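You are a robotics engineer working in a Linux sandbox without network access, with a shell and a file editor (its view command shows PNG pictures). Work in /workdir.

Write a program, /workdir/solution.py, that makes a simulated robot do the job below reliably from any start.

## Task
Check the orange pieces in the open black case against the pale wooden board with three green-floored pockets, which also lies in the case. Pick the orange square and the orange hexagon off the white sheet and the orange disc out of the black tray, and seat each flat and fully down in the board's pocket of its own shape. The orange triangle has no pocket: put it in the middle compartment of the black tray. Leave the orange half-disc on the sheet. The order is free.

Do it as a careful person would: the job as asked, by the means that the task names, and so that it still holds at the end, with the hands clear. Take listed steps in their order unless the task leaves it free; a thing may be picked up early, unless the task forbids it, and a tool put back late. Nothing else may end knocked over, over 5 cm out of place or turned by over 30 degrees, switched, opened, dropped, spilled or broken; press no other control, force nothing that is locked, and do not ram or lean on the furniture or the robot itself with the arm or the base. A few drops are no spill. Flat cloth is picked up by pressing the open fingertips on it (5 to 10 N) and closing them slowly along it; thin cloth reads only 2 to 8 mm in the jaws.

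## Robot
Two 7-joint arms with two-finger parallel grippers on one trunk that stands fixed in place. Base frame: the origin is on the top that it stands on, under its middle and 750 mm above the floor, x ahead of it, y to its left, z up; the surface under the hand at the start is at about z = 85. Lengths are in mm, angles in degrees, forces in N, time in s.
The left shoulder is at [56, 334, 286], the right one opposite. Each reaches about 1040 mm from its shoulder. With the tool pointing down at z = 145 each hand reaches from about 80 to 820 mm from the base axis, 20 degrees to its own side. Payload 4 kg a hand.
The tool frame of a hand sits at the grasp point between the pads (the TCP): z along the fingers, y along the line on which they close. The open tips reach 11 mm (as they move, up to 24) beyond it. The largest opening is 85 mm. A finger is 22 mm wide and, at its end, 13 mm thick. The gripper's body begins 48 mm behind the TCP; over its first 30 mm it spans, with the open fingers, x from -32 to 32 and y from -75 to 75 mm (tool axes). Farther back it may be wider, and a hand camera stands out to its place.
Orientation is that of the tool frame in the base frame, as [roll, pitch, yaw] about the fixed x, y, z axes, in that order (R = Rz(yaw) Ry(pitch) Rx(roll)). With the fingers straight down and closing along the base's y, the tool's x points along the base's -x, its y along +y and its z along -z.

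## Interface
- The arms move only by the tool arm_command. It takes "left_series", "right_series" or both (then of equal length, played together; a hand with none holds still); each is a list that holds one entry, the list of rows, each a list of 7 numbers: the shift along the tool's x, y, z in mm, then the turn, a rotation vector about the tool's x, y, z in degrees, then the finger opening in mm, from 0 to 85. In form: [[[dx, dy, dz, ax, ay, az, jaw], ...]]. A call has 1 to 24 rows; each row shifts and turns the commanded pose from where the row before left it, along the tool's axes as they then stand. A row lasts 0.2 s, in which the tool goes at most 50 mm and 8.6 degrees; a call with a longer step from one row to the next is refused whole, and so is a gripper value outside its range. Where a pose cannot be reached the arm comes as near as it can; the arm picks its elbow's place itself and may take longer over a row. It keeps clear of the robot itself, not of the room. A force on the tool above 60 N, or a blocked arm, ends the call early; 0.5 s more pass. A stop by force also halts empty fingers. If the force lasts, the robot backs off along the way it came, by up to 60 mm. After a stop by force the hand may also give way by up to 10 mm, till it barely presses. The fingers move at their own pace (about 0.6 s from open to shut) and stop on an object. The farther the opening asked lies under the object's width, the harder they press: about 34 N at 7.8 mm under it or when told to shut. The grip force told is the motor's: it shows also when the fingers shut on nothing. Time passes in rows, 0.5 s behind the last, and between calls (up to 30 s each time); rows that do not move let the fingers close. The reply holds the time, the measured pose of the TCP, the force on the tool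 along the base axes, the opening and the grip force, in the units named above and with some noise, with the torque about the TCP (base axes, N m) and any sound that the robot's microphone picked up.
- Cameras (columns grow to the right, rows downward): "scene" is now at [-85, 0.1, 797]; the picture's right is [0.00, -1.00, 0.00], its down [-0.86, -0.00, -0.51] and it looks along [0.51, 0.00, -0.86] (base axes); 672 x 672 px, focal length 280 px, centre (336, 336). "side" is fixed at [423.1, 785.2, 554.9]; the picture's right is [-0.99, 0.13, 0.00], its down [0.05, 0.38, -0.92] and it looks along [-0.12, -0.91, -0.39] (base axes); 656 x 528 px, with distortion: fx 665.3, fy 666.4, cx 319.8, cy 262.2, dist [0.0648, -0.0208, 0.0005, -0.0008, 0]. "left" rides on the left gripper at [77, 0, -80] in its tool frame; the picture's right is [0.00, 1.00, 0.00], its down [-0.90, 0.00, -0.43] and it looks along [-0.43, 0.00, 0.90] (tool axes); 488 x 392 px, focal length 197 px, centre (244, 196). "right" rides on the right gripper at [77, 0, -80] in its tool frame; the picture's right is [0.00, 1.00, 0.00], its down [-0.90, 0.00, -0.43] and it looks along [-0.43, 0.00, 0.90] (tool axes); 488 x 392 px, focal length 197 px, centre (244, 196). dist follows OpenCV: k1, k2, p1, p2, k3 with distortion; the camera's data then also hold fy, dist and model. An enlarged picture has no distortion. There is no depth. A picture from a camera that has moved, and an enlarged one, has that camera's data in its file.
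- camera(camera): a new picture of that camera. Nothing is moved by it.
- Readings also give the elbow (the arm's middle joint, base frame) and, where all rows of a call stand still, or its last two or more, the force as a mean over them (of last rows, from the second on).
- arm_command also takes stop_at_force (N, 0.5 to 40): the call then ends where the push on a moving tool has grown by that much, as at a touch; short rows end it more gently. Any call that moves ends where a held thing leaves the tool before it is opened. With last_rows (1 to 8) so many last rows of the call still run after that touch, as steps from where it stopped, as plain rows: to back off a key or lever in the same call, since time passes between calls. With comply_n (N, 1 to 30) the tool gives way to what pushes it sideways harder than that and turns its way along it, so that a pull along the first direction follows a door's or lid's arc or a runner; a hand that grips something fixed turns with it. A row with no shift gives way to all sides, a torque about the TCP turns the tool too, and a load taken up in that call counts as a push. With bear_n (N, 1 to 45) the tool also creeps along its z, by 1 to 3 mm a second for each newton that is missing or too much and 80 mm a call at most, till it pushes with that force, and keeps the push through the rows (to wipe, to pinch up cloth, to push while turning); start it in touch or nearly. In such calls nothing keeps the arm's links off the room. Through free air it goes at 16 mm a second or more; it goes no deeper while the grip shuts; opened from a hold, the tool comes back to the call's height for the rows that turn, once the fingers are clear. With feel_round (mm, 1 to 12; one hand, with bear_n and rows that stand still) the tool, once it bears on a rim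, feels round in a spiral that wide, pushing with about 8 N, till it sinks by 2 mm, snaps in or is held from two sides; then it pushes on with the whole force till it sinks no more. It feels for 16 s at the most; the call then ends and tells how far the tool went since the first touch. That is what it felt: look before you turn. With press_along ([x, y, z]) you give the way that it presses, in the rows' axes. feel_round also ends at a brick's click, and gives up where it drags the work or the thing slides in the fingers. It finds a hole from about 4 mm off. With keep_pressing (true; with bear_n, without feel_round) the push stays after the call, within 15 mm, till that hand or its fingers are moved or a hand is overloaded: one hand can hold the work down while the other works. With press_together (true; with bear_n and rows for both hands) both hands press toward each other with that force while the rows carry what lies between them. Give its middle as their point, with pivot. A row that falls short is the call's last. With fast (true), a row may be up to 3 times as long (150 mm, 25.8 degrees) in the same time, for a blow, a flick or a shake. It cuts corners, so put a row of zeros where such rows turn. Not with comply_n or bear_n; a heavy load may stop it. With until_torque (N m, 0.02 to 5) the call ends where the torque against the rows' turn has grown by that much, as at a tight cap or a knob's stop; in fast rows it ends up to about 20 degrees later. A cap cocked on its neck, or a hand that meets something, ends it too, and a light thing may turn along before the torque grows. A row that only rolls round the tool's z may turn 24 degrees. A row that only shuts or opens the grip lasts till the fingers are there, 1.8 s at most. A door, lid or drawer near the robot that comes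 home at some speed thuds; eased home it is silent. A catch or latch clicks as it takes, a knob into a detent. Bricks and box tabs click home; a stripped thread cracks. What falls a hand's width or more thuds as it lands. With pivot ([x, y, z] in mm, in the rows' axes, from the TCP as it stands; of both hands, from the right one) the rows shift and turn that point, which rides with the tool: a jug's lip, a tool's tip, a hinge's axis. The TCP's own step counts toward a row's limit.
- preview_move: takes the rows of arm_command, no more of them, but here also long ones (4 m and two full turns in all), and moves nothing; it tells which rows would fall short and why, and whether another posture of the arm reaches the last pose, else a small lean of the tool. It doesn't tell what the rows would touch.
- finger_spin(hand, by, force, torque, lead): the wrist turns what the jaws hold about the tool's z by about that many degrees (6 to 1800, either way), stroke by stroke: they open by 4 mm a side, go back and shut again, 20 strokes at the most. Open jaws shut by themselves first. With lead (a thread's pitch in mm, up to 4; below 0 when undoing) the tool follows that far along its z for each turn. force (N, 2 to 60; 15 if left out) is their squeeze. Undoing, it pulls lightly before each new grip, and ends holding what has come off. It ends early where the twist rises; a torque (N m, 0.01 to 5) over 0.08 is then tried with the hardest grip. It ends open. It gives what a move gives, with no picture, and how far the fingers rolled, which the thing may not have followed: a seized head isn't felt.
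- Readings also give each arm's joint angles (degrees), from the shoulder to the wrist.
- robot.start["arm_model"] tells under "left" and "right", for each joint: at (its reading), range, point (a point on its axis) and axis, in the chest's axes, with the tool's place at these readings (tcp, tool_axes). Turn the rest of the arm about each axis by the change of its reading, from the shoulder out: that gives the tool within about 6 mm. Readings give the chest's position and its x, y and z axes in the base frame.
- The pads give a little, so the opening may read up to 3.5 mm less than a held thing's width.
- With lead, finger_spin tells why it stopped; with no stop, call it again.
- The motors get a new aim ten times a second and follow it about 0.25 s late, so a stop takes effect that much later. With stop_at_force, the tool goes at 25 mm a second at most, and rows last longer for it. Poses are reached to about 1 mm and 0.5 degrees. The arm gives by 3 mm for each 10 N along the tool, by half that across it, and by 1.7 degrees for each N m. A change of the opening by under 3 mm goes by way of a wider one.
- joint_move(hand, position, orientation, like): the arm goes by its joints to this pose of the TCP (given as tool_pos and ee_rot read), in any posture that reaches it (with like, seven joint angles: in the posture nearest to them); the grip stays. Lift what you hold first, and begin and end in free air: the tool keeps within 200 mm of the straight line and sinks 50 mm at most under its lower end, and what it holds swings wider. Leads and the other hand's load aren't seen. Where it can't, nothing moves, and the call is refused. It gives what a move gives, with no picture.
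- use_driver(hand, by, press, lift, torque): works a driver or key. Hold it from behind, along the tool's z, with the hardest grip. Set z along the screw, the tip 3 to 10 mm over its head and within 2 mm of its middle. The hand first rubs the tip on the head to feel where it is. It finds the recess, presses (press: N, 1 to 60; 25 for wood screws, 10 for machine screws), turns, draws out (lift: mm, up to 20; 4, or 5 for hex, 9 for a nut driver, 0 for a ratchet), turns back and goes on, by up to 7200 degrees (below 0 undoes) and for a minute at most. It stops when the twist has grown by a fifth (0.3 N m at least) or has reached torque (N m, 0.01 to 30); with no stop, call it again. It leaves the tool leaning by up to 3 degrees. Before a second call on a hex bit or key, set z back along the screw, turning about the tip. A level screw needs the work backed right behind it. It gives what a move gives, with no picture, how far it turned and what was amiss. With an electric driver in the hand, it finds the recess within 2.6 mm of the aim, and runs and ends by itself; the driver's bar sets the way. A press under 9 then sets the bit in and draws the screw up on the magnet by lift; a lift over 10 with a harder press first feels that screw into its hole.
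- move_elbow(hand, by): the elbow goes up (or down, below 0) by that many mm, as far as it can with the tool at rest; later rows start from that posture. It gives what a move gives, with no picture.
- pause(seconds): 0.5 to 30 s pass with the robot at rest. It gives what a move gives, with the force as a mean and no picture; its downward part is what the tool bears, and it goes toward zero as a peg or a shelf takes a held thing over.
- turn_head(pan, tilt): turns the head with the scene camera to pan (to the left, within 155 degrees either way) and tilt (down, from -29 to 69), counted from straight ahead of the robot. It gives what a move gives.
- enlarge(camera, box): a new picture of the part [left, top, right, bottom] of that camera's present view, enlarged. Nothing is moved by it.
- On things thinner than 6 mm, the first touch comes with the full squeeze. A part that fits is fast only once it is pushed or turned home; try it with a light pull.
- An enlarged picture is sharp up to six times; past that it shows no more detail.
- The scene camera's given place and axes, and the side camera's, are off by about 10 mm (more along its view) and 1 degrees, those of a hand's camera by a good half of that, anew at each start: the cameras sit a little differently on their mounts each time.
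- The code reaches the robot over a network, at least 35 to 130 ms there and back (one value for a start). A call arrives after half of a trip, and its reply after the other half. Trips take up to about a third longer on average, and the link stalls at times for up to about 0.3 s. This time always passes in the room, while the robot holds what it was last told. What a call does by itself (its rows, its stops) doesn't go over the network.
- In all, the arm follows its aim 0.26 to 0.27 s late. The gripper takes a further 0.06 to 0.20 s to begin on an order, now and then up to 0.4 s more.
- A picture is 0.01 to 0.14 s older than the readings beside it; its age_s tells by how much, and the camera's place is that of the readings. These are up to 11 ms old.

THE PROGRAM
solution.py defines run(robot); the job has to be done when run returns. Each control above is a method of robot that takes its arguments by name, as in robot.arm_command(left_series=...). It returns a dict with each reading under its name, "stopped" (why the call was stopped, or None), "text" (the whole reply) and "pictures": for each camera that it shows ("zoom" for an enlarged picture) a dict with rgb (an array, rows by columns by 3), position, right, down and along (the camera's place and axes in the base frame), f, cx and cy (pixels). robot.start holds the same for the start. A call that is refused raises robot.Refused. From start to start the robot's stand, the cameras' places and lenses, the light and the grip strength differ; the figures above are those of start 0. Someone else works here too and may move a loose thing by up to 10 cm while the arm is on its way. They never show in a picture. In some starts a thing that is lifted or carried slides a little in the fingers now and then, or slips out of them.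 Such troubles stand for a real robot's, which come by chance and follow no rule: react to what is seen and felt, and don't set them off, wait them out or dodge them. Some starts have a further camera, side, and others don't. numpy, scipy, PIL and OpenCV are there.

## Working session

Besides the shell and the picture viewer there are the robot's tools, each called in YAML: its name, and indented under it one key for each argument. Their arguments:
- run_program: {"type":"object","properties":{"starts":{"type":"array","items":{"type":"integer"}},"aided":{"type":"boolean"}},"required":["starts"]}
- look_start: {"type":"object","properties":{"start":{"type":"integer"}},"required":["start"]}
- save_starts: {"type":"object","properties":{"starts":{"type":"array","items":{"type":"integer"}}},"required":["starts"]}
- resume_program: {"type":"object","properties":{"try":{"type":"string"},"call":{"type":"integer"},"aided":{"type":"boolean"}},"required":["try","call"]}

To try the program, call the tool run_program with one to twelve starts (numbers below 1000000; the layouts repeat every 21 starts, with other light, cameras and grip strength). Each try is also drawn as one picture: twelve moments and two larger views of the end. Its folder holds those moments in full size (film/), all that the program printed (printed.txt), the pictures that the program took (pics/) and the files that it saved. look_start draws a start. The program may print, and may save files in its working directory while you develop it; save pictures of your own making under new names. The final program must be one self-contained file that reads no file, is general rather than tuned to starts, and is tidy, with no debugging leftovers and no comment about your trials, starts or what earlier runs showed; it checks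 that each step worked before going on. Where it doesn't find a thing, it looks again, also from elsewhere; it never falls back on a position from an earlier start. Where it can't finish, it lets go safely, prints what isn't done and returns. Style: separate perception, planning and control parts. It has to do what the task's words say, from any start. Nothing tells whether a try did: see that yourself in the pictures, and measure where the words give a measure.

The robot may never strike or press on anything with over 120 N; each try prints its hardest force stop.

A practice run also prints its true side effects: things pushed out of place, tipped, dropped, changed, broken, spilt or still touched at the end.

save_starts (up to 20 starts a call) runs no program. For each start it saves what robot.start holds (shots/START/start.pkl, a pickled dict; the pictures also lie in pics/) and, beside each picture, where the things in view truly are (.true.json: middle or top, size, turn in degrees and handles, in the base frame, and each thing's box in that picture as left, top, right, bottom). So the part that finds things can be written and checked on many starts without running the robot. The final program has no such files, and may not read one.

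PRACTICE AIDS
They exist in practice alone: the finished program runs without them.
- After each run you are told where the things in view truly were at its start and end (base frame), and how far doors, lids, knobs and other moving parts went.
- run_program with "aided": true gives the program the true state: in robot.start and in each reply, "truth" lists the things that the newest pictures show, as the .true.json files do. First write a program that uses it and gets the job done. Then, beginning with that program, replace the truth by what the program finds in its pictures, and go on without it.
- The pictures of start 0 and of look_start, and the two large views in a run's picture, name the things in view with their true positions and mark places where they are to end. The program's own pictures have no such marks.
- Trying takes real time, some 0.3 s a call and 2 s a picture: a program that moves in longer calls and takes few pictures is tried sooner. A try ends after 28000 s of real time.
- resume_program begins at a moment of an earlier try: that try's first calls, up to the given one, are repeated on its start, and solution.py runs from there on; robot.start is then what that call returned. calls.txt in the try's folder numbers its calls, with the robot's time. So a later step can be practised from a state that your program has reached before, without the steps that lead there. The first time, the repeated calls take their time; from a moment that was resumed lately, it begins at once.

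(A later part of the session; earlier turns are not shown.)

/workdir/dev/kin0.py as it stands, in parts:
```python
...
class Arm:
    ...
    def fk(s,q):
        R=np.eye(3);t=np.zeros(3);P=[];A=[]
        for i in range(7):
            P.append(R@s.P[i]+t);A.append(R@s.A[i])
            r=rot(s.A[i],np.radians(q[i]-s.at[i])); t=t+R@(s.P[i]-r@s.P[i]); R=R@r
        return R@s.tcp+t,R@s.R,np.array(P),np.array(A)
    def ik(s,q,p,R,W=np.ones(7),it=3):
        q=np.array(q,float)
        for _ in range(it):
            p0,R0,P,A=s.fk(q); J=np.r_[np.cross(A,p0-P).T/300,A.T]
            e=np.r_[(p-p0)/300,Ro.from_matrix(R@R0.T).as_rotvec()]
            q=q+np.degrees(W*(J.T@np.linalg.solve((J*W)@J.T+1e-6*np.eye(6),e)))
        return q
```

View /workdir/m1.png

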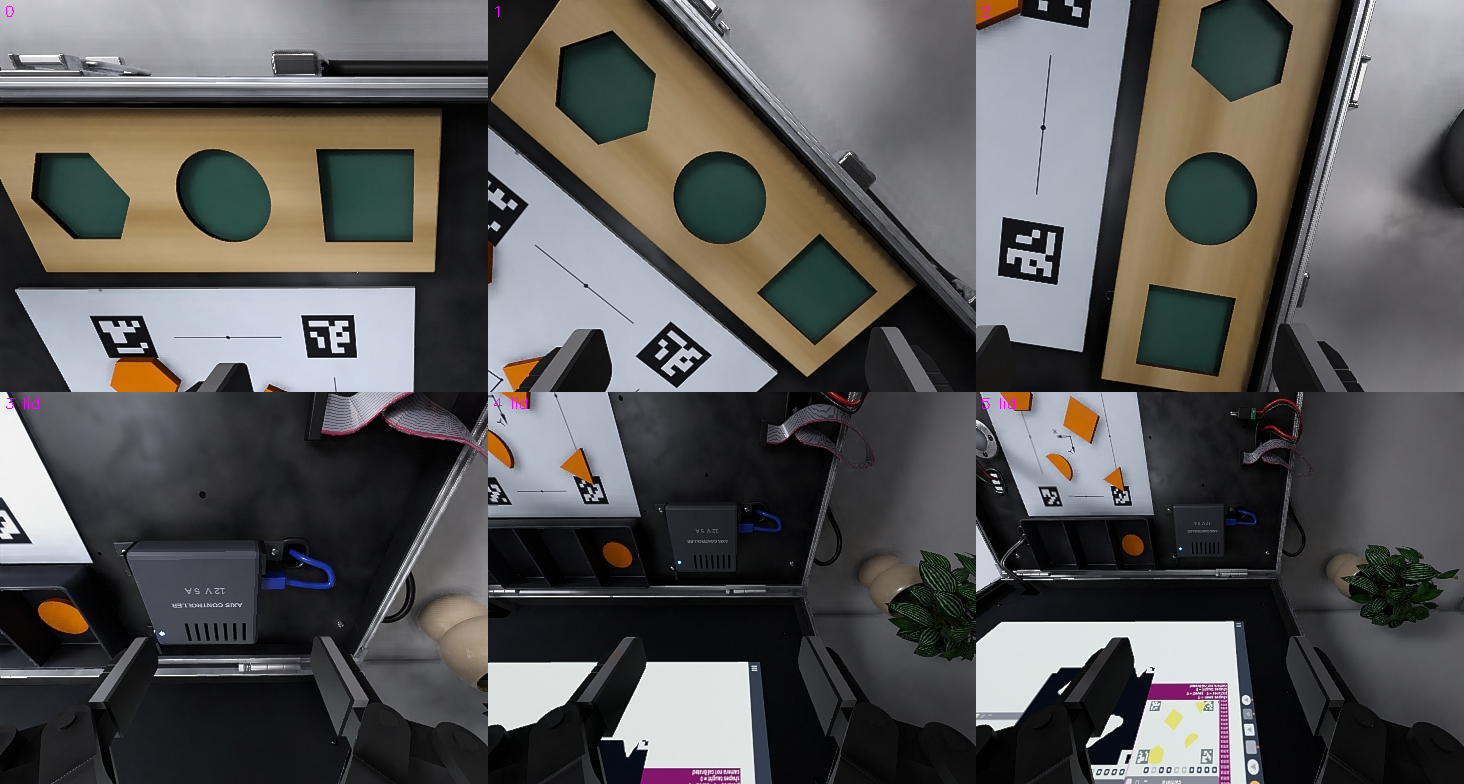

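```bash
cd /workdir; python3 dev/ba.py runs/005_start1 | tail -5; cat > dev/servo.py <<'E'
import sys; sys.path.insert(0,'dev')
from kin0 import *
np.set_printoptions(precision=2)
o=pickle.load(open('runs/005_start1/out.pkl','rb')); a=Arm(o['start'])
def pose(s): return np.array(s['left_tool_pos']),Ro.from_euler('xyz',s['left_ee_rot'],degrees=True).as_matrix()
L=o['log']; i0=[i for i,l in enumerate(L) if l['tag']=='-'][0]
p,R=pose(L[i0-1]); prev=L[i0-1]
for l in L[i0:i0+36]:
    p0,R0=p,R
    for r in l['rows']: p=p+R@r[:3]; R=R@Ro.from_rotvec(r[3:6],degrees=True).as_matrix()
    pm,Rm=pose(l); q=np.array(l['left_joint angles']); pf,Rf,_,_=a.fk(q)
    dq=a.ik(q,pf+p-p0,R@R0.T@Rf)-q; eq=a.ik(q,pf+pm-p,Rm@R.T@Rf)-q
    print('step',p-p0,'err',pm-p,Ro.from_matrix(Rm@R.T).as_rotvec(degrees=True),'dq',dq,'eq',eq)
# lid
pics=[p for p in o['pics'] if p['tag']=='lid']
def ray(p,uv):
    A=np.array([p['right'],p['down'],p['along']]).T; v=A@[(uv[0]-p['cx'])/p['f'],(uv[1]-p['cy'])/p['f'],1]; return p['position'],v/np.linalg.norm(v)
def tri(*rs):
    A=np.zeros((3,3));B=np.zeros(3)
    for p,v in rs: M=np.eye(3)-np.outer(v,v);A+=M;B+=M@p
    return np.linalg.solve(A,B)
X=tri(ray(pics[1],(760-488,662-392)),ray(pics[2],(1243-976,622-392)))-[400,50,0]; print('screen corner',X,230+.249*(X[2]-107))
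print('box led',tri(ray(pics[0],(161,633-392)),ray(pics[1],(679-488,562-392)),ray(pics[2],(1180-976,549-392)))-[400,50,0])
print('box corner',tri(ray(pics[0],(258,550-392)),ray(pics[1],(737-488,504-392)))-[400,50,0])
print('hinge',tri(ray(pics[0],(248,667-392)),ray(pics[1],(731-488,591-392)),ray(pics[2],(1223-976,573-392)))-[400,50,0])
print('disc',tri(ray(pics[1],(617-488,554-392)),ray(pics[2],(1133-976,545-392)))-[400,50,0])
E
python3 dev/servo.py
```

```text
     70.      2586.486] nan
['0:nan', '0:nan', '0:nan']
[0. 0. 0. 0.] nan [269.6, 151.4, 188.8] [-179.9, -0.2, -179.8]
[0. 0. 0. 0.] nan [250.9, 107.7, 171.4] [-179.9, -9.9, -135.4]
[0. 0. 0. 0.] nan [251.1, 120.4, 169.1] [-180.0, -15.1, -79.9]
step [  3.98 -30.01 -33.81] err [-0.98  0.51  1.51] [-0.2  0.  -0.1] dq [ 8.23  5.85  2.85  0.78  2.54 -7.83 -6.19] eq [-0.62 -0.22 -0.38  0.07 -0.34  0.26  0.58]
step [0. 0. 0.] err [-0.68  0.61  1.91] [-0.2  -0.1  -0.07] dq [-0.  0. -0.  0. -0.  0.  0.] eq [-0.68 -0.31 -0.41  0.08 -0.38  0.24  0.62]
step [ 0.68 -0.6  -1.91] err [-0.65  0.01  2.02] [-0.4  -0.19 -0.15] dq [ 0.67  0.31  0.42 -0.08  0.37 -0.23 -0.6 ] eq [-0.94 -0.27 -0.66  0.16 -0.58  0.08  0.92]
step [-0.02  0.59 -0.1 ] err [-0.43  0.72  2.22] [-0.2  -0.1  -0.27] dq [ 0.26 -0.03  0.23 -0.08  0.2   0.16 -0.31] eq [-0.73 -0.29 -0.46 -0.03 -0.32  0.39  0.77]
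step [ -0.24  -0.67 -10.21] err [-1.4  -0.91  3.23] [0.1  0.1  0.18] dq [ 0.54  1.54  0.48  0.9   0.38 -2.51 -0.11] eq [ 0.11 -0.62 -0.1  -0.09 -0.22  0.66 -0.36]
step [ 0.99  1.59 -1.01] err [-0.28 -0.8   2.14] [-0.1   0.1   0.08] dq [-0.84  0.35 -0.39  0.05 -0.05 -0.26  1.07] eq [-0.16 -0.27 -0.21 -0.17 -0.25  0.49  0.01]
step [-1.12 -0.1  -1.91] err [-0.86 -0.09  3.15] [-0.3   0.1  -0.03] dq [ 0.49  0.09  0.32  0.31  0.21 -0.5  -0.43] eq [-0.78 -0.37 -0.59 -0.12 -0.5   0.68  0.56]
step [-24.29  20.9   22.52] err [-1.08  0.11  2.93] [-0.1  0.  -0.1] dq [-8.69 -6.63 -2.9   1.74 -4.08  5.78  7.55] eq [-0.55 -0.52 -0.36 -0.09 -0.41  0.67  0.5 ]
step [0. 0. 0.] err [-0.78  0.01  2.83] [-0.  0.  0.] dq [-0. -0. -0.  0. -0.  0.  0.] eq [-0.32 -0.53 -0.23 -0.13 -0.29  0.64  0.19]
step [-0.04  0.03  0.25] err [-0.74 -0.02  2.68] [ 0.3  -0.09  0.03] dq [-0.49  0.12 -0.23 -0.06 -0.33  0.14  0.55] eq [ 0.17 -0.66 -0.01 -0.08  0.04  0.52 -0.36]
step [-0.04  0.03  0.15] err [-0.2  -1.16  3.43] [-0.1   0.1  -0.03] dq [-0.47  0.14 -0.22 -0.05 -0.31  0.12  0.53] eq [-0.21 -0.46 -0.27 -0.35 -0.33  0.87  0.08]
step [ -0.52   1.15 -10.75] err [-0.98  0.79  2.37] [-0.3  -0.09 -0.07] dq [ 1.4   1.46  1.12  1.08  1.17 -2.78 -0.92] eq [-1.06 -0.38 -0.6   0.07 -0.6   0.4   0.98]
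step [ 0.77 -1.97  1.04] err [-0.74  0.67  2.73] [-0.   -0.09 -0.07] dq [ 0.8  -0.07  0.27 -0.42  0.26  0.48 -0.88] eq [-0.5  -0.55 -0.31 -0.04 -0.28  0.54  0.4 ]
step [-0.24  0.13 -3.35] err [-1.2  -0.46  3.58] [ 0.3  -0.09 -0.08] dq [-0.26  0.65 -0.06  0.36 -0.08 -0.87  0.44] eq [ 0.16 -0.84 -0.1  -0.09 -0.04  0.71 -0.32]
step [24.08 -2.15  7.7 ] err [ 0.02 -0.71  2.08] [-0.1   0.2  -0.15] dq [ 0.95  1.35  0.76 -4.62  0.77  3.22 -0.8 ] eq [-0.12 -0.13 -0.17 -0.37 -0.14  0.72  0.11]
step [0. 0. 0.] err [-0.28 -0.51  2.18] [-0.1   0.1  -0.13] dq [ 0. -0.  0.  0.  0. -0. -0.] eq [-0.22 -0.23 -0.22 -0.23 -0.2   0.59  0.19]
step [-0.94 -0.02  1.42] err [ 0.06 -0.59  3.16] [-0.3  -0.09 -0.18] dq [ 0.42 -0.55  0.16  0.16  0.2   0.05 -0.55] eq [-0.66 -0.35 -0.51 -0.19 -0.5   0.56  0.66]
step [-0.34  0.08 -0.98] err [0.29 0.03 3.04] [-0.   0.  -0.2] dq [ 0.43  0.13  0.28 -0.05  0.29  0.04 -0.46] eq [-0.24 -0.37 -0.21 -0.34 -0.13  0.76  0.23]
step [-0.23 -0.62 -9.88] err [-0.77  0.25  2.61] [-0.   -0.09  0.12] dq [ 0.36  1.57  0.36  0.89  0.33 -2.43  0.12] eq [-0.32 -0.53 -0.24  0.04 -0.28  0.36  0.11]
step [ 1.07 -0.22  0.42] err [-1.14 -0.83  2.19] [-0.   -0.09 -0.18] dq [ 0.06  0.14  0.   -0.38  0.15  0.41  0.12] eq [-0.13 -0.44 -0.28  0.05 -0.18  0.29  0.12]
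step [ 0.36  1.08 -2.58] err [-1.3   0.49  2.37] [-0.2   0.29  0.02] dq [ 0.04  0.36  0.24  0.21  0.1  -0.6  -0.09] eq [-0.6  -0.25 -0.34 -0.18 -0.36  0.79  0.41]
step [13.27  2.11  6.41] err [-1.57 -0.22  2.96] [-0.2   0.29  0.22] dq [ 0.16  0.12  0.39 -2.45  0.56  2.01 -0.06] eq [-0.46 -0.39 -0.31 -0.14 -0.48  0.78  0.16]
step [0. 0. 0.] err [-1.37 -0.22  3.16] [-0.2   0.2   0.25] dq [ 0.  0.  0.  0.  0. -0. -0.] eq [-0.49 -0.45 -0.34 -0.1  -0.51  0.7   0.18]
step [ 0.11  0.74 -0.86] err [-1.98 -0.05  2.92] [-0.2   0.1  -0.03] dq [-0.07  0.22  0.03 -0.09  0.15  0.07  0.22] eq [-0.62 -0.46 -0.46  0.04 -0.47  0.58  0.46]
step [ 0.6  -0.17  0.23] err [-0.88  0.11  2.99] [-0.2  0.  -0.3] dq [ 0.12  0.02  0.11 -0.14 -0.04  0.12 -0.27] eq [-0.64 -0.36 -0.48 -0.13 -0.34  0.64  0.66]
step [ -1.1   -0.14 -10.07] err [-1.18  0.45  3.26] [-0.2  -0.09 -0.08] dq [ 0.75  1.38  0.71  0.85  0.5  -2.19 -0.44] eq [-0.77 -0.52 -0.54  0.06 -0.44  0.47  0.59]
step [ 0.3  -0.36 -0.27] err [-0.69  1.41  3.53] [-0.2  -0.19  0.15] dq [ 0.1   0.15  0.02 -0.18  0.12  0.17  0.04] eq [-0.95 -0.6  -0.53  0.11 -0.51  0.39  0.63]
step [-0.51 -0.95 -3.27] err [-0.88  0.66  1.8 ] [-0.2  -0.19 -0.15] dq [ 0.39  0.52  0.19  0.16  0.25 -0.55 -0.1 ] eq [-0.73 -0.3  -0.49  0.19 -0.3   0.08  0.65]
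step [ -2.75 -30.65  23.36] err [-0.83 -0.59  1.14] [-0.1  -0.29  0.07] dq [ 4.56 -2.88 -0.56 -2.48 -0.93  3.7  -5.32] eq [-0.2  -0.36 -0.25  0.32 -0.28 -0.29  0.13]
step [0. 0. 0.] err [-0.83 -0.49  1.04] [-0.2  -0.29  0.07] dq [-0. -0.  0.  0.  0. -0.  0.] eq [-0.38 -0.31 -0.34  0.36 -0.38 -0.34  0.32]
step [-0.2   1.24  0.86] err [-0.53  0.07  1.68] [-0.2  -0.38  0.3 ] dq [-0.33 -0.06 -0.11 -0.14 -0.01  0.42  0.4 ] eq [-0.5  -0.48 -0.34  0.41 -0.49 -0.36  0.29]
step [-0.31 -0.55 -0.64] err [-1.02  0.02  2.12] [-0.    0.2   0.05] dq [ 0.12  0.16 -0.   -0.05  0.1   0.03  0.03] eq [-0.15 -0.29 -0.12 -0.16 -0.18  0.61  0.01]
step [  0.53   0.04 -10.44] err [-1.05  0.68  1.76] [-0.    0.1  -0.23] dq [ 0.39  1.3   0.45  1.28  0.38 -3.13 -0.01] eq [-0.33 -0.26 -0.22 -0.08 -0.1   0.53  0.33]
step [-0.   -0.66  0.36] err [-0.95  1.04  2.81] [-0.  0. -0.] dq [ 0.17 -0.05  0.08 -0.06 -0.08  0.09 -0.32] eq [-0.45 -0.49 -0.25 -0.03 -0.24  0.56  0.28]
step [-0.1  -0.36 -4.04] err [-0.35  0.19  1.65] [ 0.   -0.09  0.22] dq [ 0.33  0.66  0.23  0.16  0.32 -0.65 -0.01] eq [-0.14 -0.36 -0.1   0.08 -0.19  0.11 -0.06]
step [-27.72  34.14  11.94] err [-0.73  0.26  2.81] [-0.2  0.  -0.1] dq [-10.92  -4.73  -2.73   3.15  -3.05   3.62   9.86] eq [-0.7  -0.41 -0.43 -0.12 -0.46  0.63  0.64]
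screen corner [273.29 267.72 209.44] 255.5076649846287
box led [174.33 154.02 115.72]
box corner [ 93.4  235.66 122.08]
hinge [221.38 231.41 119.43]
disc [171.85  56.61  94.45]
numpy/_core/fromnumeric.py:3860: RuntimeWarning: Mean of empty slice.
  return _methods._mean(a, axis=axis, dtype=dtype,
numpy/_core/_methods.py:144: RuntimeWarning: invalid value encountered in scalar divide
  ret = ret.dtype.type(ret / rcount)
```

```bash
cd /workdir && ls -la . dev runs shots | head -100 && cat dev/lib.py dev/kin0.py
```

```text
.:
total 3564
drwxr-xr-x  7 agent agent    4096 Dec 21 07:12 .
drwxr-xr-x 22 root  root     4096 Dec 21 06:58 ..
drwxr-xr-x  2 agent agent    4096 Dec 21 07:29 dev
-rw-r--r--  1 agent agent    3717 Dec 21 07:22 geo.py
-rw-r--r--  1 agent agent 1517862 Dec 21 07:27 m1.png
-rw-r--r--  1 agent agent 1053804 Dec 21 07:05 m2.png
-rw-r--r--  1 agent agent 1025623 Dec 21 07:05 m3.png
drwxr-xr-x  2 agent agent    4096 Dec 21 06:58 pics
drwxr-xr-x  6 agent agent    4096 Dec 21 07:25 runs
drwxr-xr-x 22 agent agent    4096 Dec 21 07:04 shots
-rw-r--r--  1 agent agent    6131 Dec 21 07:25 solution.py
drwxr-xr-x  3 agent agent    4096 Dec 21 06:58 start0
-rw-r--r--  1 agent agent     656 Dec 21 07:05 tab.py

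dev:
total 52
drwxr-xr-x 2 agent agent 4096 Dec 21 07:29 .
drwxr-xr-x 7 agent agent 4096 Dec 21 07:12 ..
-rw-r--r-- 1 agent agent 3009 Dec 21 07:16 ba.py
-rw-r--r-- 1 agent agent  722 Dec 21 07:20 cmd.py
-rw-r--r-- 1 agent agent 1126 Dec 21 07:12 e1.py
-rw-r--r-- 1 agent agent  920 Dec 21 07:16 e2.py
-rw-r--r-- 1 agent agent 1551 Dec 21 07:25 e3.py
-rw-r--r-- 1 agent agent 1792 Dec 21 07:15 kin.py
-rw-r--r-- 1 agent agent 1229 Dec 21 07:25 kin0.py
-rw-r--r-- 1 agent agent 3351 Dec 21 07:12 lib.py
-rw-r--r-- 1 agent agent 1100 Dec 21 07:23 lid.py
-rw-r--r-- 1 agent agent  613 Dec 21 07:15 mont.py
-rw-r--r-- 1 agent agent 1643 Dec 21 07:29 servo.py

runs:
total 24
drwxr-xr-x 6 agent agent 4096 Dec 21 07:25 .
drwxr-xr-x 7 agent agent 4096 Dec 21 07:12 ..
drwxr-xr-x 4 agent agent 4096 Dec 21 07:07 002_start6
drwxr-xr-x 4 agent agent 4096 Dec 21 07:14 003_start0
drwxr-xr-x 4 agent agent 4096 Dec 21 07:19 004_start3
drwxr-xr-x 4 agent agent 4096 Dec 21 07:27 005_start1

shots:
total 88
drwxr-xr-x 22 agent agent 4096 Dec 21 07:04 .
drwxr-xr-x  7 agent agent 4096 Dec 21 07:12 ..
drwxr-xr-x  3 agent agent 4096 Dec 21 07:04 0
drwxr-xr-x  3 agent agent 4096 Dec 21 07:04 1
drwxr-xr-x  3 agent agent 4096 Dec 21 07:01 10
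drwxr-xr-x  3 agent agent 4096 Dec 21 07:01 11
drwxr-xr-x  3 agent agent 4096 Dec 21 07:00 12
drwxr-xr-x  3 agent agent 4096 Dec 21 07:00 13
drwxr-xr-x  3 agent agent 4096 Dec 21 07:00 14
drwxr-xr-x  3 agent agent 4096 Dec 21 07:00 15
drwxr-xr-x  3 agent agent 4096 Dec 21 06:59 16
drwxr-xr-x  3 agent agent 4096 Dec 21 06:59 17
drwxr-xr-x  3 agent agent 4096 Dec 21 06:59 18
drwxr-xr-x  3 agent agent 4096 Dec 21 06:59 19
drwxr-xr-x  3 agent agent 4096 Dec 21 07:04 2
drwxr-xr-x  3 agent agent 4096 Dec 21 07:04 3
drwxr-xr-x  3 agent agent 4096 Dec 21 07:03 4
drwxr-xr-x  3 agent agent 4096 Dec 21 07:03 5
drwxr-xr-x  3 agent agent 4096 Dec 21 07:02 6
drwxr-xr-x  3 agent agent 4096 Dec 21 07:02 7
drwxr-xr-x  3 agent agent 4096 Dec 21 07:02 8
drwxr-xr-x  3 agent agent 4096 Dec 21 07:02 9
import pickle, numpy as np
from scipy.spatial.transform import Rotation as Ro
np.set_printoptions(precision=2,suppress=True,linewidth=160)
def tool_R(head,lean=0.0):
    """head: direction of tool x (camera side), deg; lean>0: wrist leans to the camera side."""
    h=np.radians(head); x=np.array([np.cos(h),np.sin(h),0]); z=np.array([0,0,-1.]); y=np.cross(z,x)
    return np.array([x,y,z]).T@Ro.from_euler('y',-lean,degrees=True).as_matrix()
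class Dev:
    def __init__(s,robot):
        s.r=robot; s.last=robot.start; s.log=[]; s.pics=[]; s.jaw={'left':85.,'right':85.}
    def rec(s,tag,r,**k):
        s.last=r; s.log.append(dict(tag=tag,**k,**{a:b for a,b in r.items() if a not in('pictures','text','arm_model')}))
        print(tag,'t',r['time'],r['left_tool_pos'],r['left_ee_rot'],'F',r['left_force'],'gap',r['left_finger_gap'],r['left_gripper_force'],'q',r['left_joint angles'],'el',r['left_elbow'],r['stopped'] or '')
        extra=[l for l in r['text'].split('\n') if not l.startswith(('left_','right_','time','chest','head','left joints','right joints'))]
        if extra: print('   >>',extra)
        return r
    def pose(s,h='left'):
        return np.array(s.last[h+'_tool_pos']),Ro.from_euler('xyz',s.last[h+'_ee_rot'],degrees=True).as_matrix()
    def go(s,p=None,R=None,jaw=None,h='left',step=30,turn=7,tag='go',hold=0,**kw):
        p0,R0=s.pose(h); p=p0 if p is None else np.array(p,float); R=R0 if R is None else R
        if jaw is not None: s.jaw[h]=jaw
        rv=Ro.from_matrix(R0.T@R).as_rotvec(degrees=True)
        n=int(max(1,np.ceil(np.linalg.norm(p-p0)/step),np.ceil(np.linalg.norm(rv)/turn)))
        rows=[]
        for i in range(n):
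            Ri=R0@Ro.from_rotvec(rv*i/n,degrees=True).as_matrix()
            rows.append([*map(float,Ri.T@(p-p0)/n),*map(float,rv/n),float(s.jaw[h])])
        rows+=[[0,0,0,0,0,0,float(s.jaw[h])]]*hold
        for i in range(0,len(rows),24):
            r=s.rec(tag,s.r.arm_command(**{h+'_series':[rows[i:i+24]]},**kw),want=(p,R),rows=rows[i:i+24],hand=h)
            if r['stopped']: break
        return r
    def elbow(s,by): return s.rec('elbow',s.r.move_elbow(hand='left',by=by),by=by)
    def cam(s,c='left',tag=''):
        r=s.r.camera(camera=c); p=r['pictures'][c]; s.pics.append(dict(p,tag=tag,cam=c,state=s.log[-1] if s.log else None,truth=r.get('truth'))); return p
    def zoom(s,box,c='left',tag=''):
        r=s.r.enlarge(camera=c,box=[int(round(b)) for b in box]); p=r['pictures']['zoom']; s.pics.append(dict(p,tag=tag,cam=c,box=box,state=s.log[-1] if s.log else None,truth=r.get('truth'))); return p
    def zoom_at(s,X,rad,c='left',tag=''):
        if c=='left':
            p,R=s.pose(); C=p+R@[77,0,-80]; A=R@np.array([[0,1,0],[-.902,0,-.431],[-.431,0,.902]]).T; f,cx,cy,W,H=197.3,244,196,488,392
        else:
            q=s.r.start['pictures'][c]; C=q['position']; A=np.array([q['right'],q['down'],q['along']]).T; f,cx,cy=q['f'],q['cx'],q['cy']; H,W=q['rgb'].shape[:2]
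        d=(np.array(X)-C)@A; u,v=cx+f*d[0]/d[2],cy+f*d[1]/d[2]; r=f*rad/d[2]
        return s.zoom([max(0,u-r*W/H),max(0,v-r),min(W,u+r*W/H),min(H,v+r)],c,tag)
    def truth(s,name):
        for t in s.last['truth']:
            if t['name'].startswith(name): return t
    def save(s): pickle.dump(dict(log=s.log,pics=s.pics,start={a:b for a,b in s.r.start.items()}),open('out.pkl','wb'))
import pickle,numpy as np,sys
from scipy.spatial.transform import Rotation as Ro
np.set_printoptions(precision=1,suppress=True,linewidth=160)
def rot(a,t):
    K=np.array([[0,-a[2],a[1]],[a[2],0,-a[0]],[-a[1],a[0],0]]); return np.eye(3)+np.sin(t)*K+(1-np.cos(t))*K@K
class Arm:
    def __init__(s,st,h='left'):
        m=st['arm_model'][h]; C=np.array(st['chest axes']).T; c=np.array(st['chest position'])
        s.at=np.array(m['at']); s.P=np.array(m['point'])@C.T+c; A=np.array(m['axis'])@C.T; s.A=A/np.linalg.norm(A,axis=1)[:,None]
        s.tcp=C@m['tcp']+c; s.R=C@np.array(m['tool_axes']).T; s.rng=np.array(m['range'])
    def fk(s,q):
        R=np.eye(3);t=np.zeros(3);P=[];A=[]
        for i in range(7):
            P.append(R@s.P[i]+t);A.append(R@s.A[i])
            r=rot(s.A[i],np.radians(q[i]-s.at[i])); t=t+R@(s.P[i]-r@s.P[i]); R=R@r
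        return R@s.tcp+t,R@s.R,np.array(P),np.array(A)
    def ik(s,q,p,R,W=np.ones(7),it=3):
        q=np.array(q,float)
        for _ in range(it):
            p0,R0,P,A=s.fk(q); J=np.r_[np.cross(A,p0-P).T/300,A.T]
            e=np.r_[(p-p0)/300,Ro.from_matrix(R@R0.T).as_rotvec()]
            q=q+np.degrees(W*(J.T@np.linalg.solve((J*W)@J.T+1e-6*np.eye(6),e)))
        return q
```

```bash
cd /workdir && cat dev/ba.py && cat dev/e3.py && cat shots/0/pics/*scene*.true.json | head -150
```

```text
import pickle,sys,numpy as np,cv2
from scipy.spatial.transform import Rotation as Ro
from scipy.optimize import least_squares
from scipy.ndimage import map_coordinates
np.set_printoptions(precision=3,suppress=True,linewidth=160)
o=pickle.load(open(sys.argv[1]+'/out.pkl','rb'))
pics=[p for p in o['pics'] if 'box' in p]
def A(p): return np.array([p['right'],p['down'],p['along']]).T
for p in pics[:6]:
    s=p['state'];R=Ro.from_euler('xyz',s['left_ee_rot'],degrees=True).as_matrix()
    print(R.T@(p['position']-s['left_tool_pos']),(R.T@A(p)).T.ravel(),p['age_s'])
def proj(p,X,m):
    c=((X-p['position'])@A(p)-m[:3])@Ro.from_rotvec(m[3:6],degrees=True).as_matrix()
    return np.c_[p['cx']+p['f']*(1+m[6])*c[:,0]/c[:,2]-.5,p['cy']+p['f']*(1+m[6])*c[:,1]/c[:,2]-.5]
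def outline(n,ap):
    if n==0:
        a=np.linspace(0,2*np.pi,40,endpoint=False);N=np.c_[np.cos(a),np.sin(a)];return N*ap,N
    P=[];Ns=[]
    for k in range(n):
        a=2*np.pi*k/n;nn=np.array([np.cos(a),np.sin(a)]);t=np.array([-nn[1],nn[0]])
        for s in np.linspace(-.8,.8,40//n): P.append(nn*ap+t*s*ap*np.tan(np.pi/n));Ns.append(nn)
    return np.array(P),np.array(Ns)
def model(b):
    P=[];N=[]
    for n,ap,dy in [(4,b[4],b[7]),(0,b[5],0),(6,b[6],-b[8])]:
        p,nn=outline(n,ap);P.append(p+[0,dy]);N.append(nn)
    P=np.concatenate(P);N=np.concatenate(N);a=np.radians(b[3]);R=np.array([[np.cos(a),-np.sin(a)],[np.sin(a),np.cos(a)]])
    return np.c_[P@R.T+b[:2],np.full(len(P),b[2])],np.c_[N@R.T,np.zeros(len(P))]
x=np.r_[np.zeros(7),279,20,94,0,22.5,22.5,21,70,70]
for rng in [8,4,1.5,1.5]:
    P,N=model(x[7:]);M=[]
    for p in pics:
        img=p['rgb'][...,0].astype(np.float32);t=np.linspace(-rng,rng,61)
        uv=proj(p,(P[:,None]+N[:,None]*t[None,:,None]).reshape(-1,3),x)
        v=map_coordinates(img,uv.T[::-1],order=1,cval=np.nan).reshape(len(P),-1)
        lo=v.min(1);hi=v[:,-8:].mean(1);ok=np.isfinite(v).all(1)&(hi>100)&(v[:,0]<hi*.6)
        th=(lo+hi)/2;below=v<th[:,None];k=np.clip(60-np.argmax(below[:,::-1],1),0,59);i=np.arange(len(P))
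        tt=t[k]+(t[1]-t[0])*(th-v[i,k])/(v[i,k+1]-v[i,k]+1e-6)
        i=i[ok];e=proj(p,P[i]+N[i]*tt[i,None],x);T=np.c_[-N[i,1],N[i,0],N[i,2]];d=proj(p,P[i]+T,x)-proj(p,P[i],x);n=np.c_[d[:,1],-d[:,0]];n/=np.linalg.norm(n,axis=1)[:,None]
        n/=np.abs(((proj(p,P[i]+N[i],x)-proj(p,P[i],x))*n).sum(1))[:,None]
        M.append((i,e,n))
    def res(x,split=False):
        P,N=model(x[7:]);r=[((proj(p,P[i],x)-e)*n).sum(1) for p,(i,e,n) in zip(pics,M)]
        return r if split else np.concatenate(r)
    s=least_squares(res,x,loss='soft_l1',f_scale=.2,x_scale='jac');x=s.x
    print(x,np.median(abs(s.fun)))
print([f'{len(r)}:{np.median(abs(r)):.2f}' for r in res(x,True)])
for p,(i,e,n) in zip(pics,M):
    def r1(d):
        P,N=model(x[7:]+np.r_[d,np.zeros(5)]);return ((proj(p,P[i],x)-e)*n).sum(1)
    s=least_squares(r1,np.zeros(4),loss='soft_l1',f_scale=.2);print(s.x,np.median(abs(s.fun)).round(3),p['state']['left_tool_pos'],p['state']['left_ee_rot'])
def run(robot):
    d=Dev(robot); a=Arm(robot.start); S=np.array([400,50,0])
    p,R=d.pose('right'); d.go([p[0],-350,max(p[2],380)],h='right')
    d.go(S+[-40,230,300])
    p,R=d.pose(); q0=np.array(d.last['left_joint angles'])
    q1=np.array([-30,50,-90,110,50,80,100.])
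    p1,R1,_,_=a.fk(q1)
    for i in range(1,11): q1=a.ik(q1,p1+(p-p1)*i/10,tool_R(180))
    print(q0,q1)
    for t in np.linspace(0,1,6)[1:]:
        q=q0+(q1-q0)*t; pp,RR,_,_=a.fk(q); print('want',q,pp)
        d.rec('jm',robot.joint_move(hand='left',position=pp.tolist(),orientation=Ro.from_matrix(RR).as_euler('xyz',degrees=True).tolist(),like=q.tolist()))
    for pos,hd,ln in [([-130,100,190],180,0),([-150,60,170],225,-10),([-150,70,170],280,-15)]:
        d.go(S+pos,tool_R(hd,ln),hold=2); d.zoom_at(S+[-171,20,95],100)
    d.go(S+[-40,230,200],tool_R(180))
    d.go(S+[130,230,170],tool_R(180,10),hold=2); d.cam(tag='lid')
    d.go(S+[130,230,300],tool_R(180,10),hold=2); d.cam(tag='lid')
    d.go(S+[160,230,400],tool_R(180,0),hold=2); d.cam(tag='lid')
    d.go(S+[-40,190,160],tool_R(270,-15))
    rng=np.random.default_rng(0); R=tool_R(270,-15)
    for k in range(10):
        T=S+[-40,170,130]+rng.uniform(-20,20,3)*[1,1,.3]
        E=[]
        def e(T): E.append(d.pose()[0]-T)
        d.go(T,R,step=15,tag='-'); e(T); d.go(hold=1,tag='-'); e(T); d.go(T,R,tag='-'); e(T); d.go(T,R,tag='-'); e(T)
        T=T-[0,0,10]; d.go(T,R,step=2,tag='-'); e(T); d.go(T,R,tag='-'); e(T)
        T=T-[0,0,3]; d.go(T,R,step=1,tag='-'); e(T)
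        print('ERR',*E)
    d.save()
{"time_s": 0.0, "things": [{"name": "triangle piece", "centre": [510.0, 55.0, 91.0], "size": [32.0, 37.0, 5.0], "yaw": -90.0, "tilt": 0, "foot_top_z": [88.0, 93.0], "box": [312, 282, 322, 291]}, {"name": "sorting tray middle compartment", "top": [618.0, 2.0, 88.0], "size": [68.0, 88.0], "yaw": -90.0}, {"name": "square piece", "centre": [431.0, 25.0, 91.0], "size": [41.0, 41.0, 5.0], "yaw": -123.0, "tilt": 0, "foot_top_z": [88.0, 93.0], "box": [316, 299, 335, 315]}, {"name": "shape board square pocket", "top": [279.0, 90.0, 91.0], "size": [45.0, 45.0], "yaw": -90.0}, {"name": "disc piece", "centre": [621.0, 69.0, 92.0], "size": [41.0, 41.0, 5.0], "yaw": -90.0, "tilt": 0, "foot_top_z": [89.0, 94.0], "box": [308, 257, 320, 266]}, {"name": "shape board disc pocket", "top": [279.0, 20.0, 91.0], "size": [45.0, 45.0], "yaw": -90.0}, {"name": "hexagon piece", "centre": [399.0, -60.0, 91.0], "size": [44.0, 38.0, 5.0], "yaw": -90.0, "tilt": 0, "foot_top_z": [88.0, 93.0], "box": [346, 310, 360, 321]}, {"name": "shape board hexagon pocket", "top": [279.0, -50.0, 91.0], "size": [45.0, 45.0], "yaw": -90.0}, {"name": "light dimmer", "centre": [472.0, -173.0, 377.0], "moves": "turns", "axis": [0.0, 0.23, 0.97], "pivot": [472.0, -181.0, 342.0], "now": 0.0, "shut_open": [0.0, 50.0]}, {"name": "dimmer knob", "centre": [489.0, -177.0, 377.0], "handles": [[491.0, -178.0, 377.0]], "moves": "turns", "axis": [-0.97, 0.24, 0.0], "pivot": [483.0, -176.0, 377.0], "now": 180.0, "shut_open": [0.0, 270.0]}, {"name": "focus ring", "centre": [450.0, 0.0, 526.0], "handles": [[450.0, 0.0, 526.0]], "moves": "turns", "axis": [0.0, 0.0, 1.0], "pivot": [450.0, 0.0, 526.0], "now": 0.0, "shut_open": [-60.0, 60.0], "box": [323, 147, 345, 165]}, {"name": "black supply lead",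 "centre": [440.0, 326.0, 111.0], "corners": [[466.0, 345.0, 123.0], [440.0, 347.0, 126.0], [420.0, 319.0, 111.0], [428.0, 290.0, 91.0]], "top_z": 127.0, "box": [217, 289, 239, 307]}, {"name": "red supply lead", "centre": [435.0, 327.0, 109.0], "corners": [[460.0, 347.0, 120.0], [447.0, 352.0, 123.0], [415.0, 316.0, 107.0], [422.0, 290.0, 91.0]], "top_z": 123.0, "box": [217, 291, 238, 308]}, {"name": "barrel plug", "centre": [424.0, 272.0, 91.0], "size": [38.0, 14.0, 12.0], "yaw": -93.0, "tilt": 0, "foot_top_z": [85.0, 97.0], "box": [238, 304, 252, 310]}, {"name": "ribbon cable", "centre": [471.0, 336.0, 119.0], "moves": "turns", "axis": [0.25, -0.14, 0.96], "pivot": [487.0, 366.0, 121.0], "now": 0.0, "shut_open": [-70.0, 70.0], "box": [215, 283, 235, 296]}, {"name": "ribbon cable", "centre": [478.0, 280.0, 92.0], "moves": "turns", "axis": [0.9, -0.15, 0.41], "pivot": [467.0, 309.0, 106.0], "now": 0.0, "shut_open": [-70.0, 70.0], "box": [234, 290, 250, 297]}]}
```

View /workdir/start0/pics/000_scene.png

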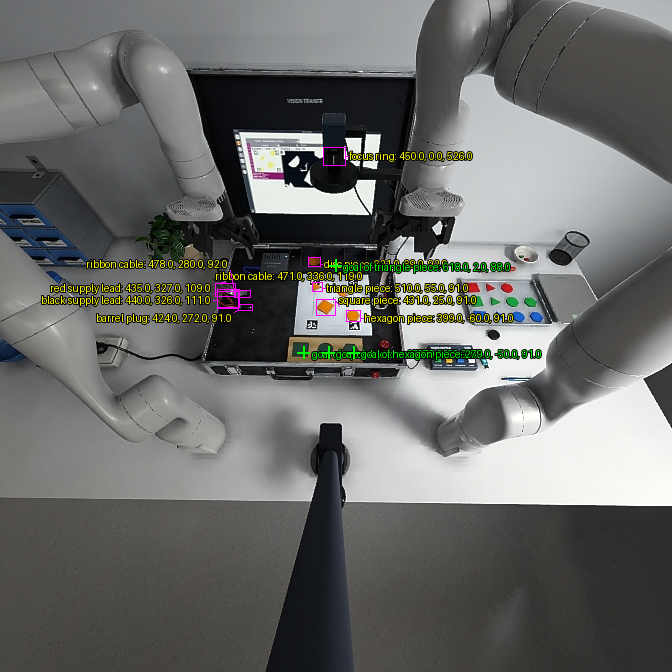

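View /workdir/start0/pics/000_side.png

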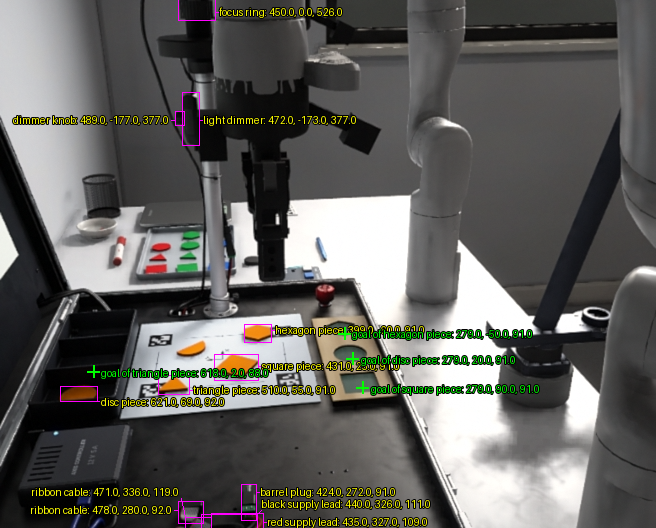

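```bash
cd /workdir && cat dev/mont.py; cat geo.py | head -80; python3 -c "
import pickle
for r in ['002_start6','003_start0','004_start3','005_start1']:
    try:
        o=pickle.load(open('runs/'+r+'/out.pkl','rb'))
    except Exception as e: print(r,e); continue
    print(r,len(o['pics']))
    for i,p in enumerate(o['pics']):
        s=p['state']
        print('  ',i,p['cam'],p['tag'],'box' in p, round(p['f']), s and s['left_tool_pos'], s and s['left_ee_rot'])
"
```

```text
import pickle,sys,numpy as np,cv2
o=pickle.load(open(sys.argv[1]+'/out.pkl','rb'))
idx=eval(sys.argv[2]) if len(sys.argv)>2 else range(len(o['pics']))
nc=int(sys.argv[3]) if len(sys.argv)>3 else 4
ims=[(i,o['pics'][i]) for i in idx]
W=max(p['rgb'].shape[1] for i,p in ims);H=max(p['rgb'].shape[0] for i,p in ims)
M=np.zeros((H*((len(ims)+nc-1)//nc),W*nc,3),np.uint8)
for k,(i,p) in enumerate(ims):
    m=np.ascontiguousarray(p['rgb']).copy(); cv2.putText(m,f"{i} {p.get('tag','')}",(4,16),0,.5,(255,0,255),1)
    M[k//nc*H:k//nc*H+m.shape[0],k%nc*W:k%nc*W+m.shape[1]]=m
cv2.imwrite('/workdir/m1.png',M[...,::-1])
import pickle,numpy as np
from scipy.optimize import least_squares
from scipy.spatial.transform import Rotation as Ro
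o=pickle.load(open('runs/002_start6/out.pkl','rb'))
def Rm(p): return np.array([p['right'],p['down'],p['along']]).T
def proj(p,X,d):
    R=Ro.from_rotvec(d[3:]).as_matrix()@Rm(p); c=(np.array(X,float)-p['position']-d[:3])@R
    return np.array([p['cx']+p['f']*c[0]/c[2],p['cy']+p['f']*c[1]/c[2]])
def ray(p,uv,d):
    R=Ro.from_rotvec(d[3:]).as_matrix()@Rm(p)
    v=R@np.array([(uv[0]-p['cx'])/p['f'],(uv[1]-p['cy'])/p['f'],1]); return p['position']+d[:3],v/np.linalg.norm(v)
def cal(obs):
    f=lambda d: np.r_[np.concatenate([proj(o[n],X,d)-uv for n,X,uv in obs]),d[:3]/8,d[3:]/0.015]
    r=least_squares(f,np.zeros(6)); print(r.x,np.round(r.fun,1)); return r.x
ds=cal([('s2',[431,25,93],(1141-672,340)),('s2',[399,-60,93],(1175-672,282)),('s2',[510,55,93],(1016-672,378)),('s3',[279,20,94],(1414-1344,232)),('s3',[279,90,94],(1462-1344,306)),('s1',[450,0,526],(322,2))])
dc=cal([('c2',[431,25,93],(939-672,934-672)),('c2',[399,-60,93],(1054-672,958-672)),('c2',[510,55,93],(891-672,859-672)),('c2',[279,20,94],(959-672,1108-672)),('c2',[279,90,94],(858-672,1118-672)),('c2',[279,-50,94],(1058-672,1099-672)),('c2',[621,69,94],(875-672,755-672)),('c1',[450,0,526],(245,938-672))])
def hit(n,uv,d,ax,val):
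    p,v=ray(o[n],uv,d); return np.round(p+v*(val-p[ax])/v[ax],1)
for nm,uv in dict(ringL=(200,128),ringR=(451,134),ringTopL=(200,83),ringTopR=(451,88),lensbotL=(284,152),lensbotR=(370,154)).items(): print(nm,hit('s1',uv,ds,1,0))
for nm,uv in dict(clampbotL=(258,231),clampbotR=(351,232),postL=(280,300),postR=(333,300)).items(): print(nm,hit('s1',uv,ds,1,-150))
print('post base',hit('c2',(1156-672,900-672),dc,2,88),hit('s2',(1089-672,246),ds,2,88))
for nm,uv in dict(brTop=(400,966-672),brBot=(400,1002-672),posttop=(495,858-672),clampbot=(462,1060-672),camtop=(238,830-672),ring=(250,990-672)).items(): print(nm,hit('c1',uv,dc,0,450),hit('c1',uv,dc,0,440))
# cable
def tri(a,b):
    A=np.zeros((3,3));B=np.zeros(3)
    for p,v in (a,b):
        M=np.eye(3)-np.outer(v,v);A+=M;B+=M@p
    X=np.linalg.solve(A,B);return X,np.linalg.norm(np.cross(X-a[0],a[1]))
side=np.array([(154,0),(152,60),(160,130),(178,210),(205,300),(235,390),(262,470),(280,525)])
sc=np.array([(279,900),(290,940),(315,1030),(330,1065),(360,1105),(400,1140)])-[0,672]
def dens(P): return np.concatenate([np.linspace(P[i],P[i+1],20) for i in range(len(P)-1)])
for uv in sc:
    b=min((tri(ray(o['c1'],uv,dc),ray(o['s1'],s,ds)) for s in dens(side)),key=lambda t:t[1]); print('cable',np.round(b[0]),round(b[1],1))
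for nm,uv in dict(b1=(809,1072),b2=(1102,1047),rimL=(700,1190),sh1=(822,812),sh2=(1098,791),sh3=(1140,1033),sh4=(825,1059)).items(): print(nm,hit('c2',np.array(uv)-672,dc,2,94),hit('c2',np.array(uv)-672,dc,2,88),hit('c2',np.array(uv)-672,dc,2,107))
print('---- lid')
import cv2,json
rays={k:[] for k in range(4)}
for s in range(20):
    st=pickle.load(open(f'shots/{s}/start.pkl','rb')); t=json.load(open(f'shots/{s}/pics/000_scene.true.json'))['things']
    S=np.array([x for x in t if x['name']=='square piece'][0]['centre'])-[-19,25,91]
    if s in(1,3,4,0,9):
        for c in ['side','scene','left']:
            p=st['pictures'][c]; im=p['rgb'].copy()
            for z in (107,200,300,400,539):
                for y in (-190,-100,0,100,200,300,360):
                    X=S+[230+.249*(z-107),y,z]; q=(X-p['position'])@Rm(p)
                    if q[2]>0: cv2.circle(im,(int(p['cx']+p['f']*q[0]/q[2]),int(p['cy']+p['f']*q[1]/q[2])),2,(255,0,255),-1)
            cv2.imwrite(f'/tmp/l_{s}_{c}.png',im[...,::-1])
M=np.hstack([cv2.imread(f'/tmp/l_{s}_side.png') for s in (1,4,3)])
cv2.imwrite('m1.png',M)Traceback (most recent call last):
  File "<string>", line 7, in <module>
    print(r,len(o['pics']))
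                ~^^^^^^^^
KeyError: 'pics'
```

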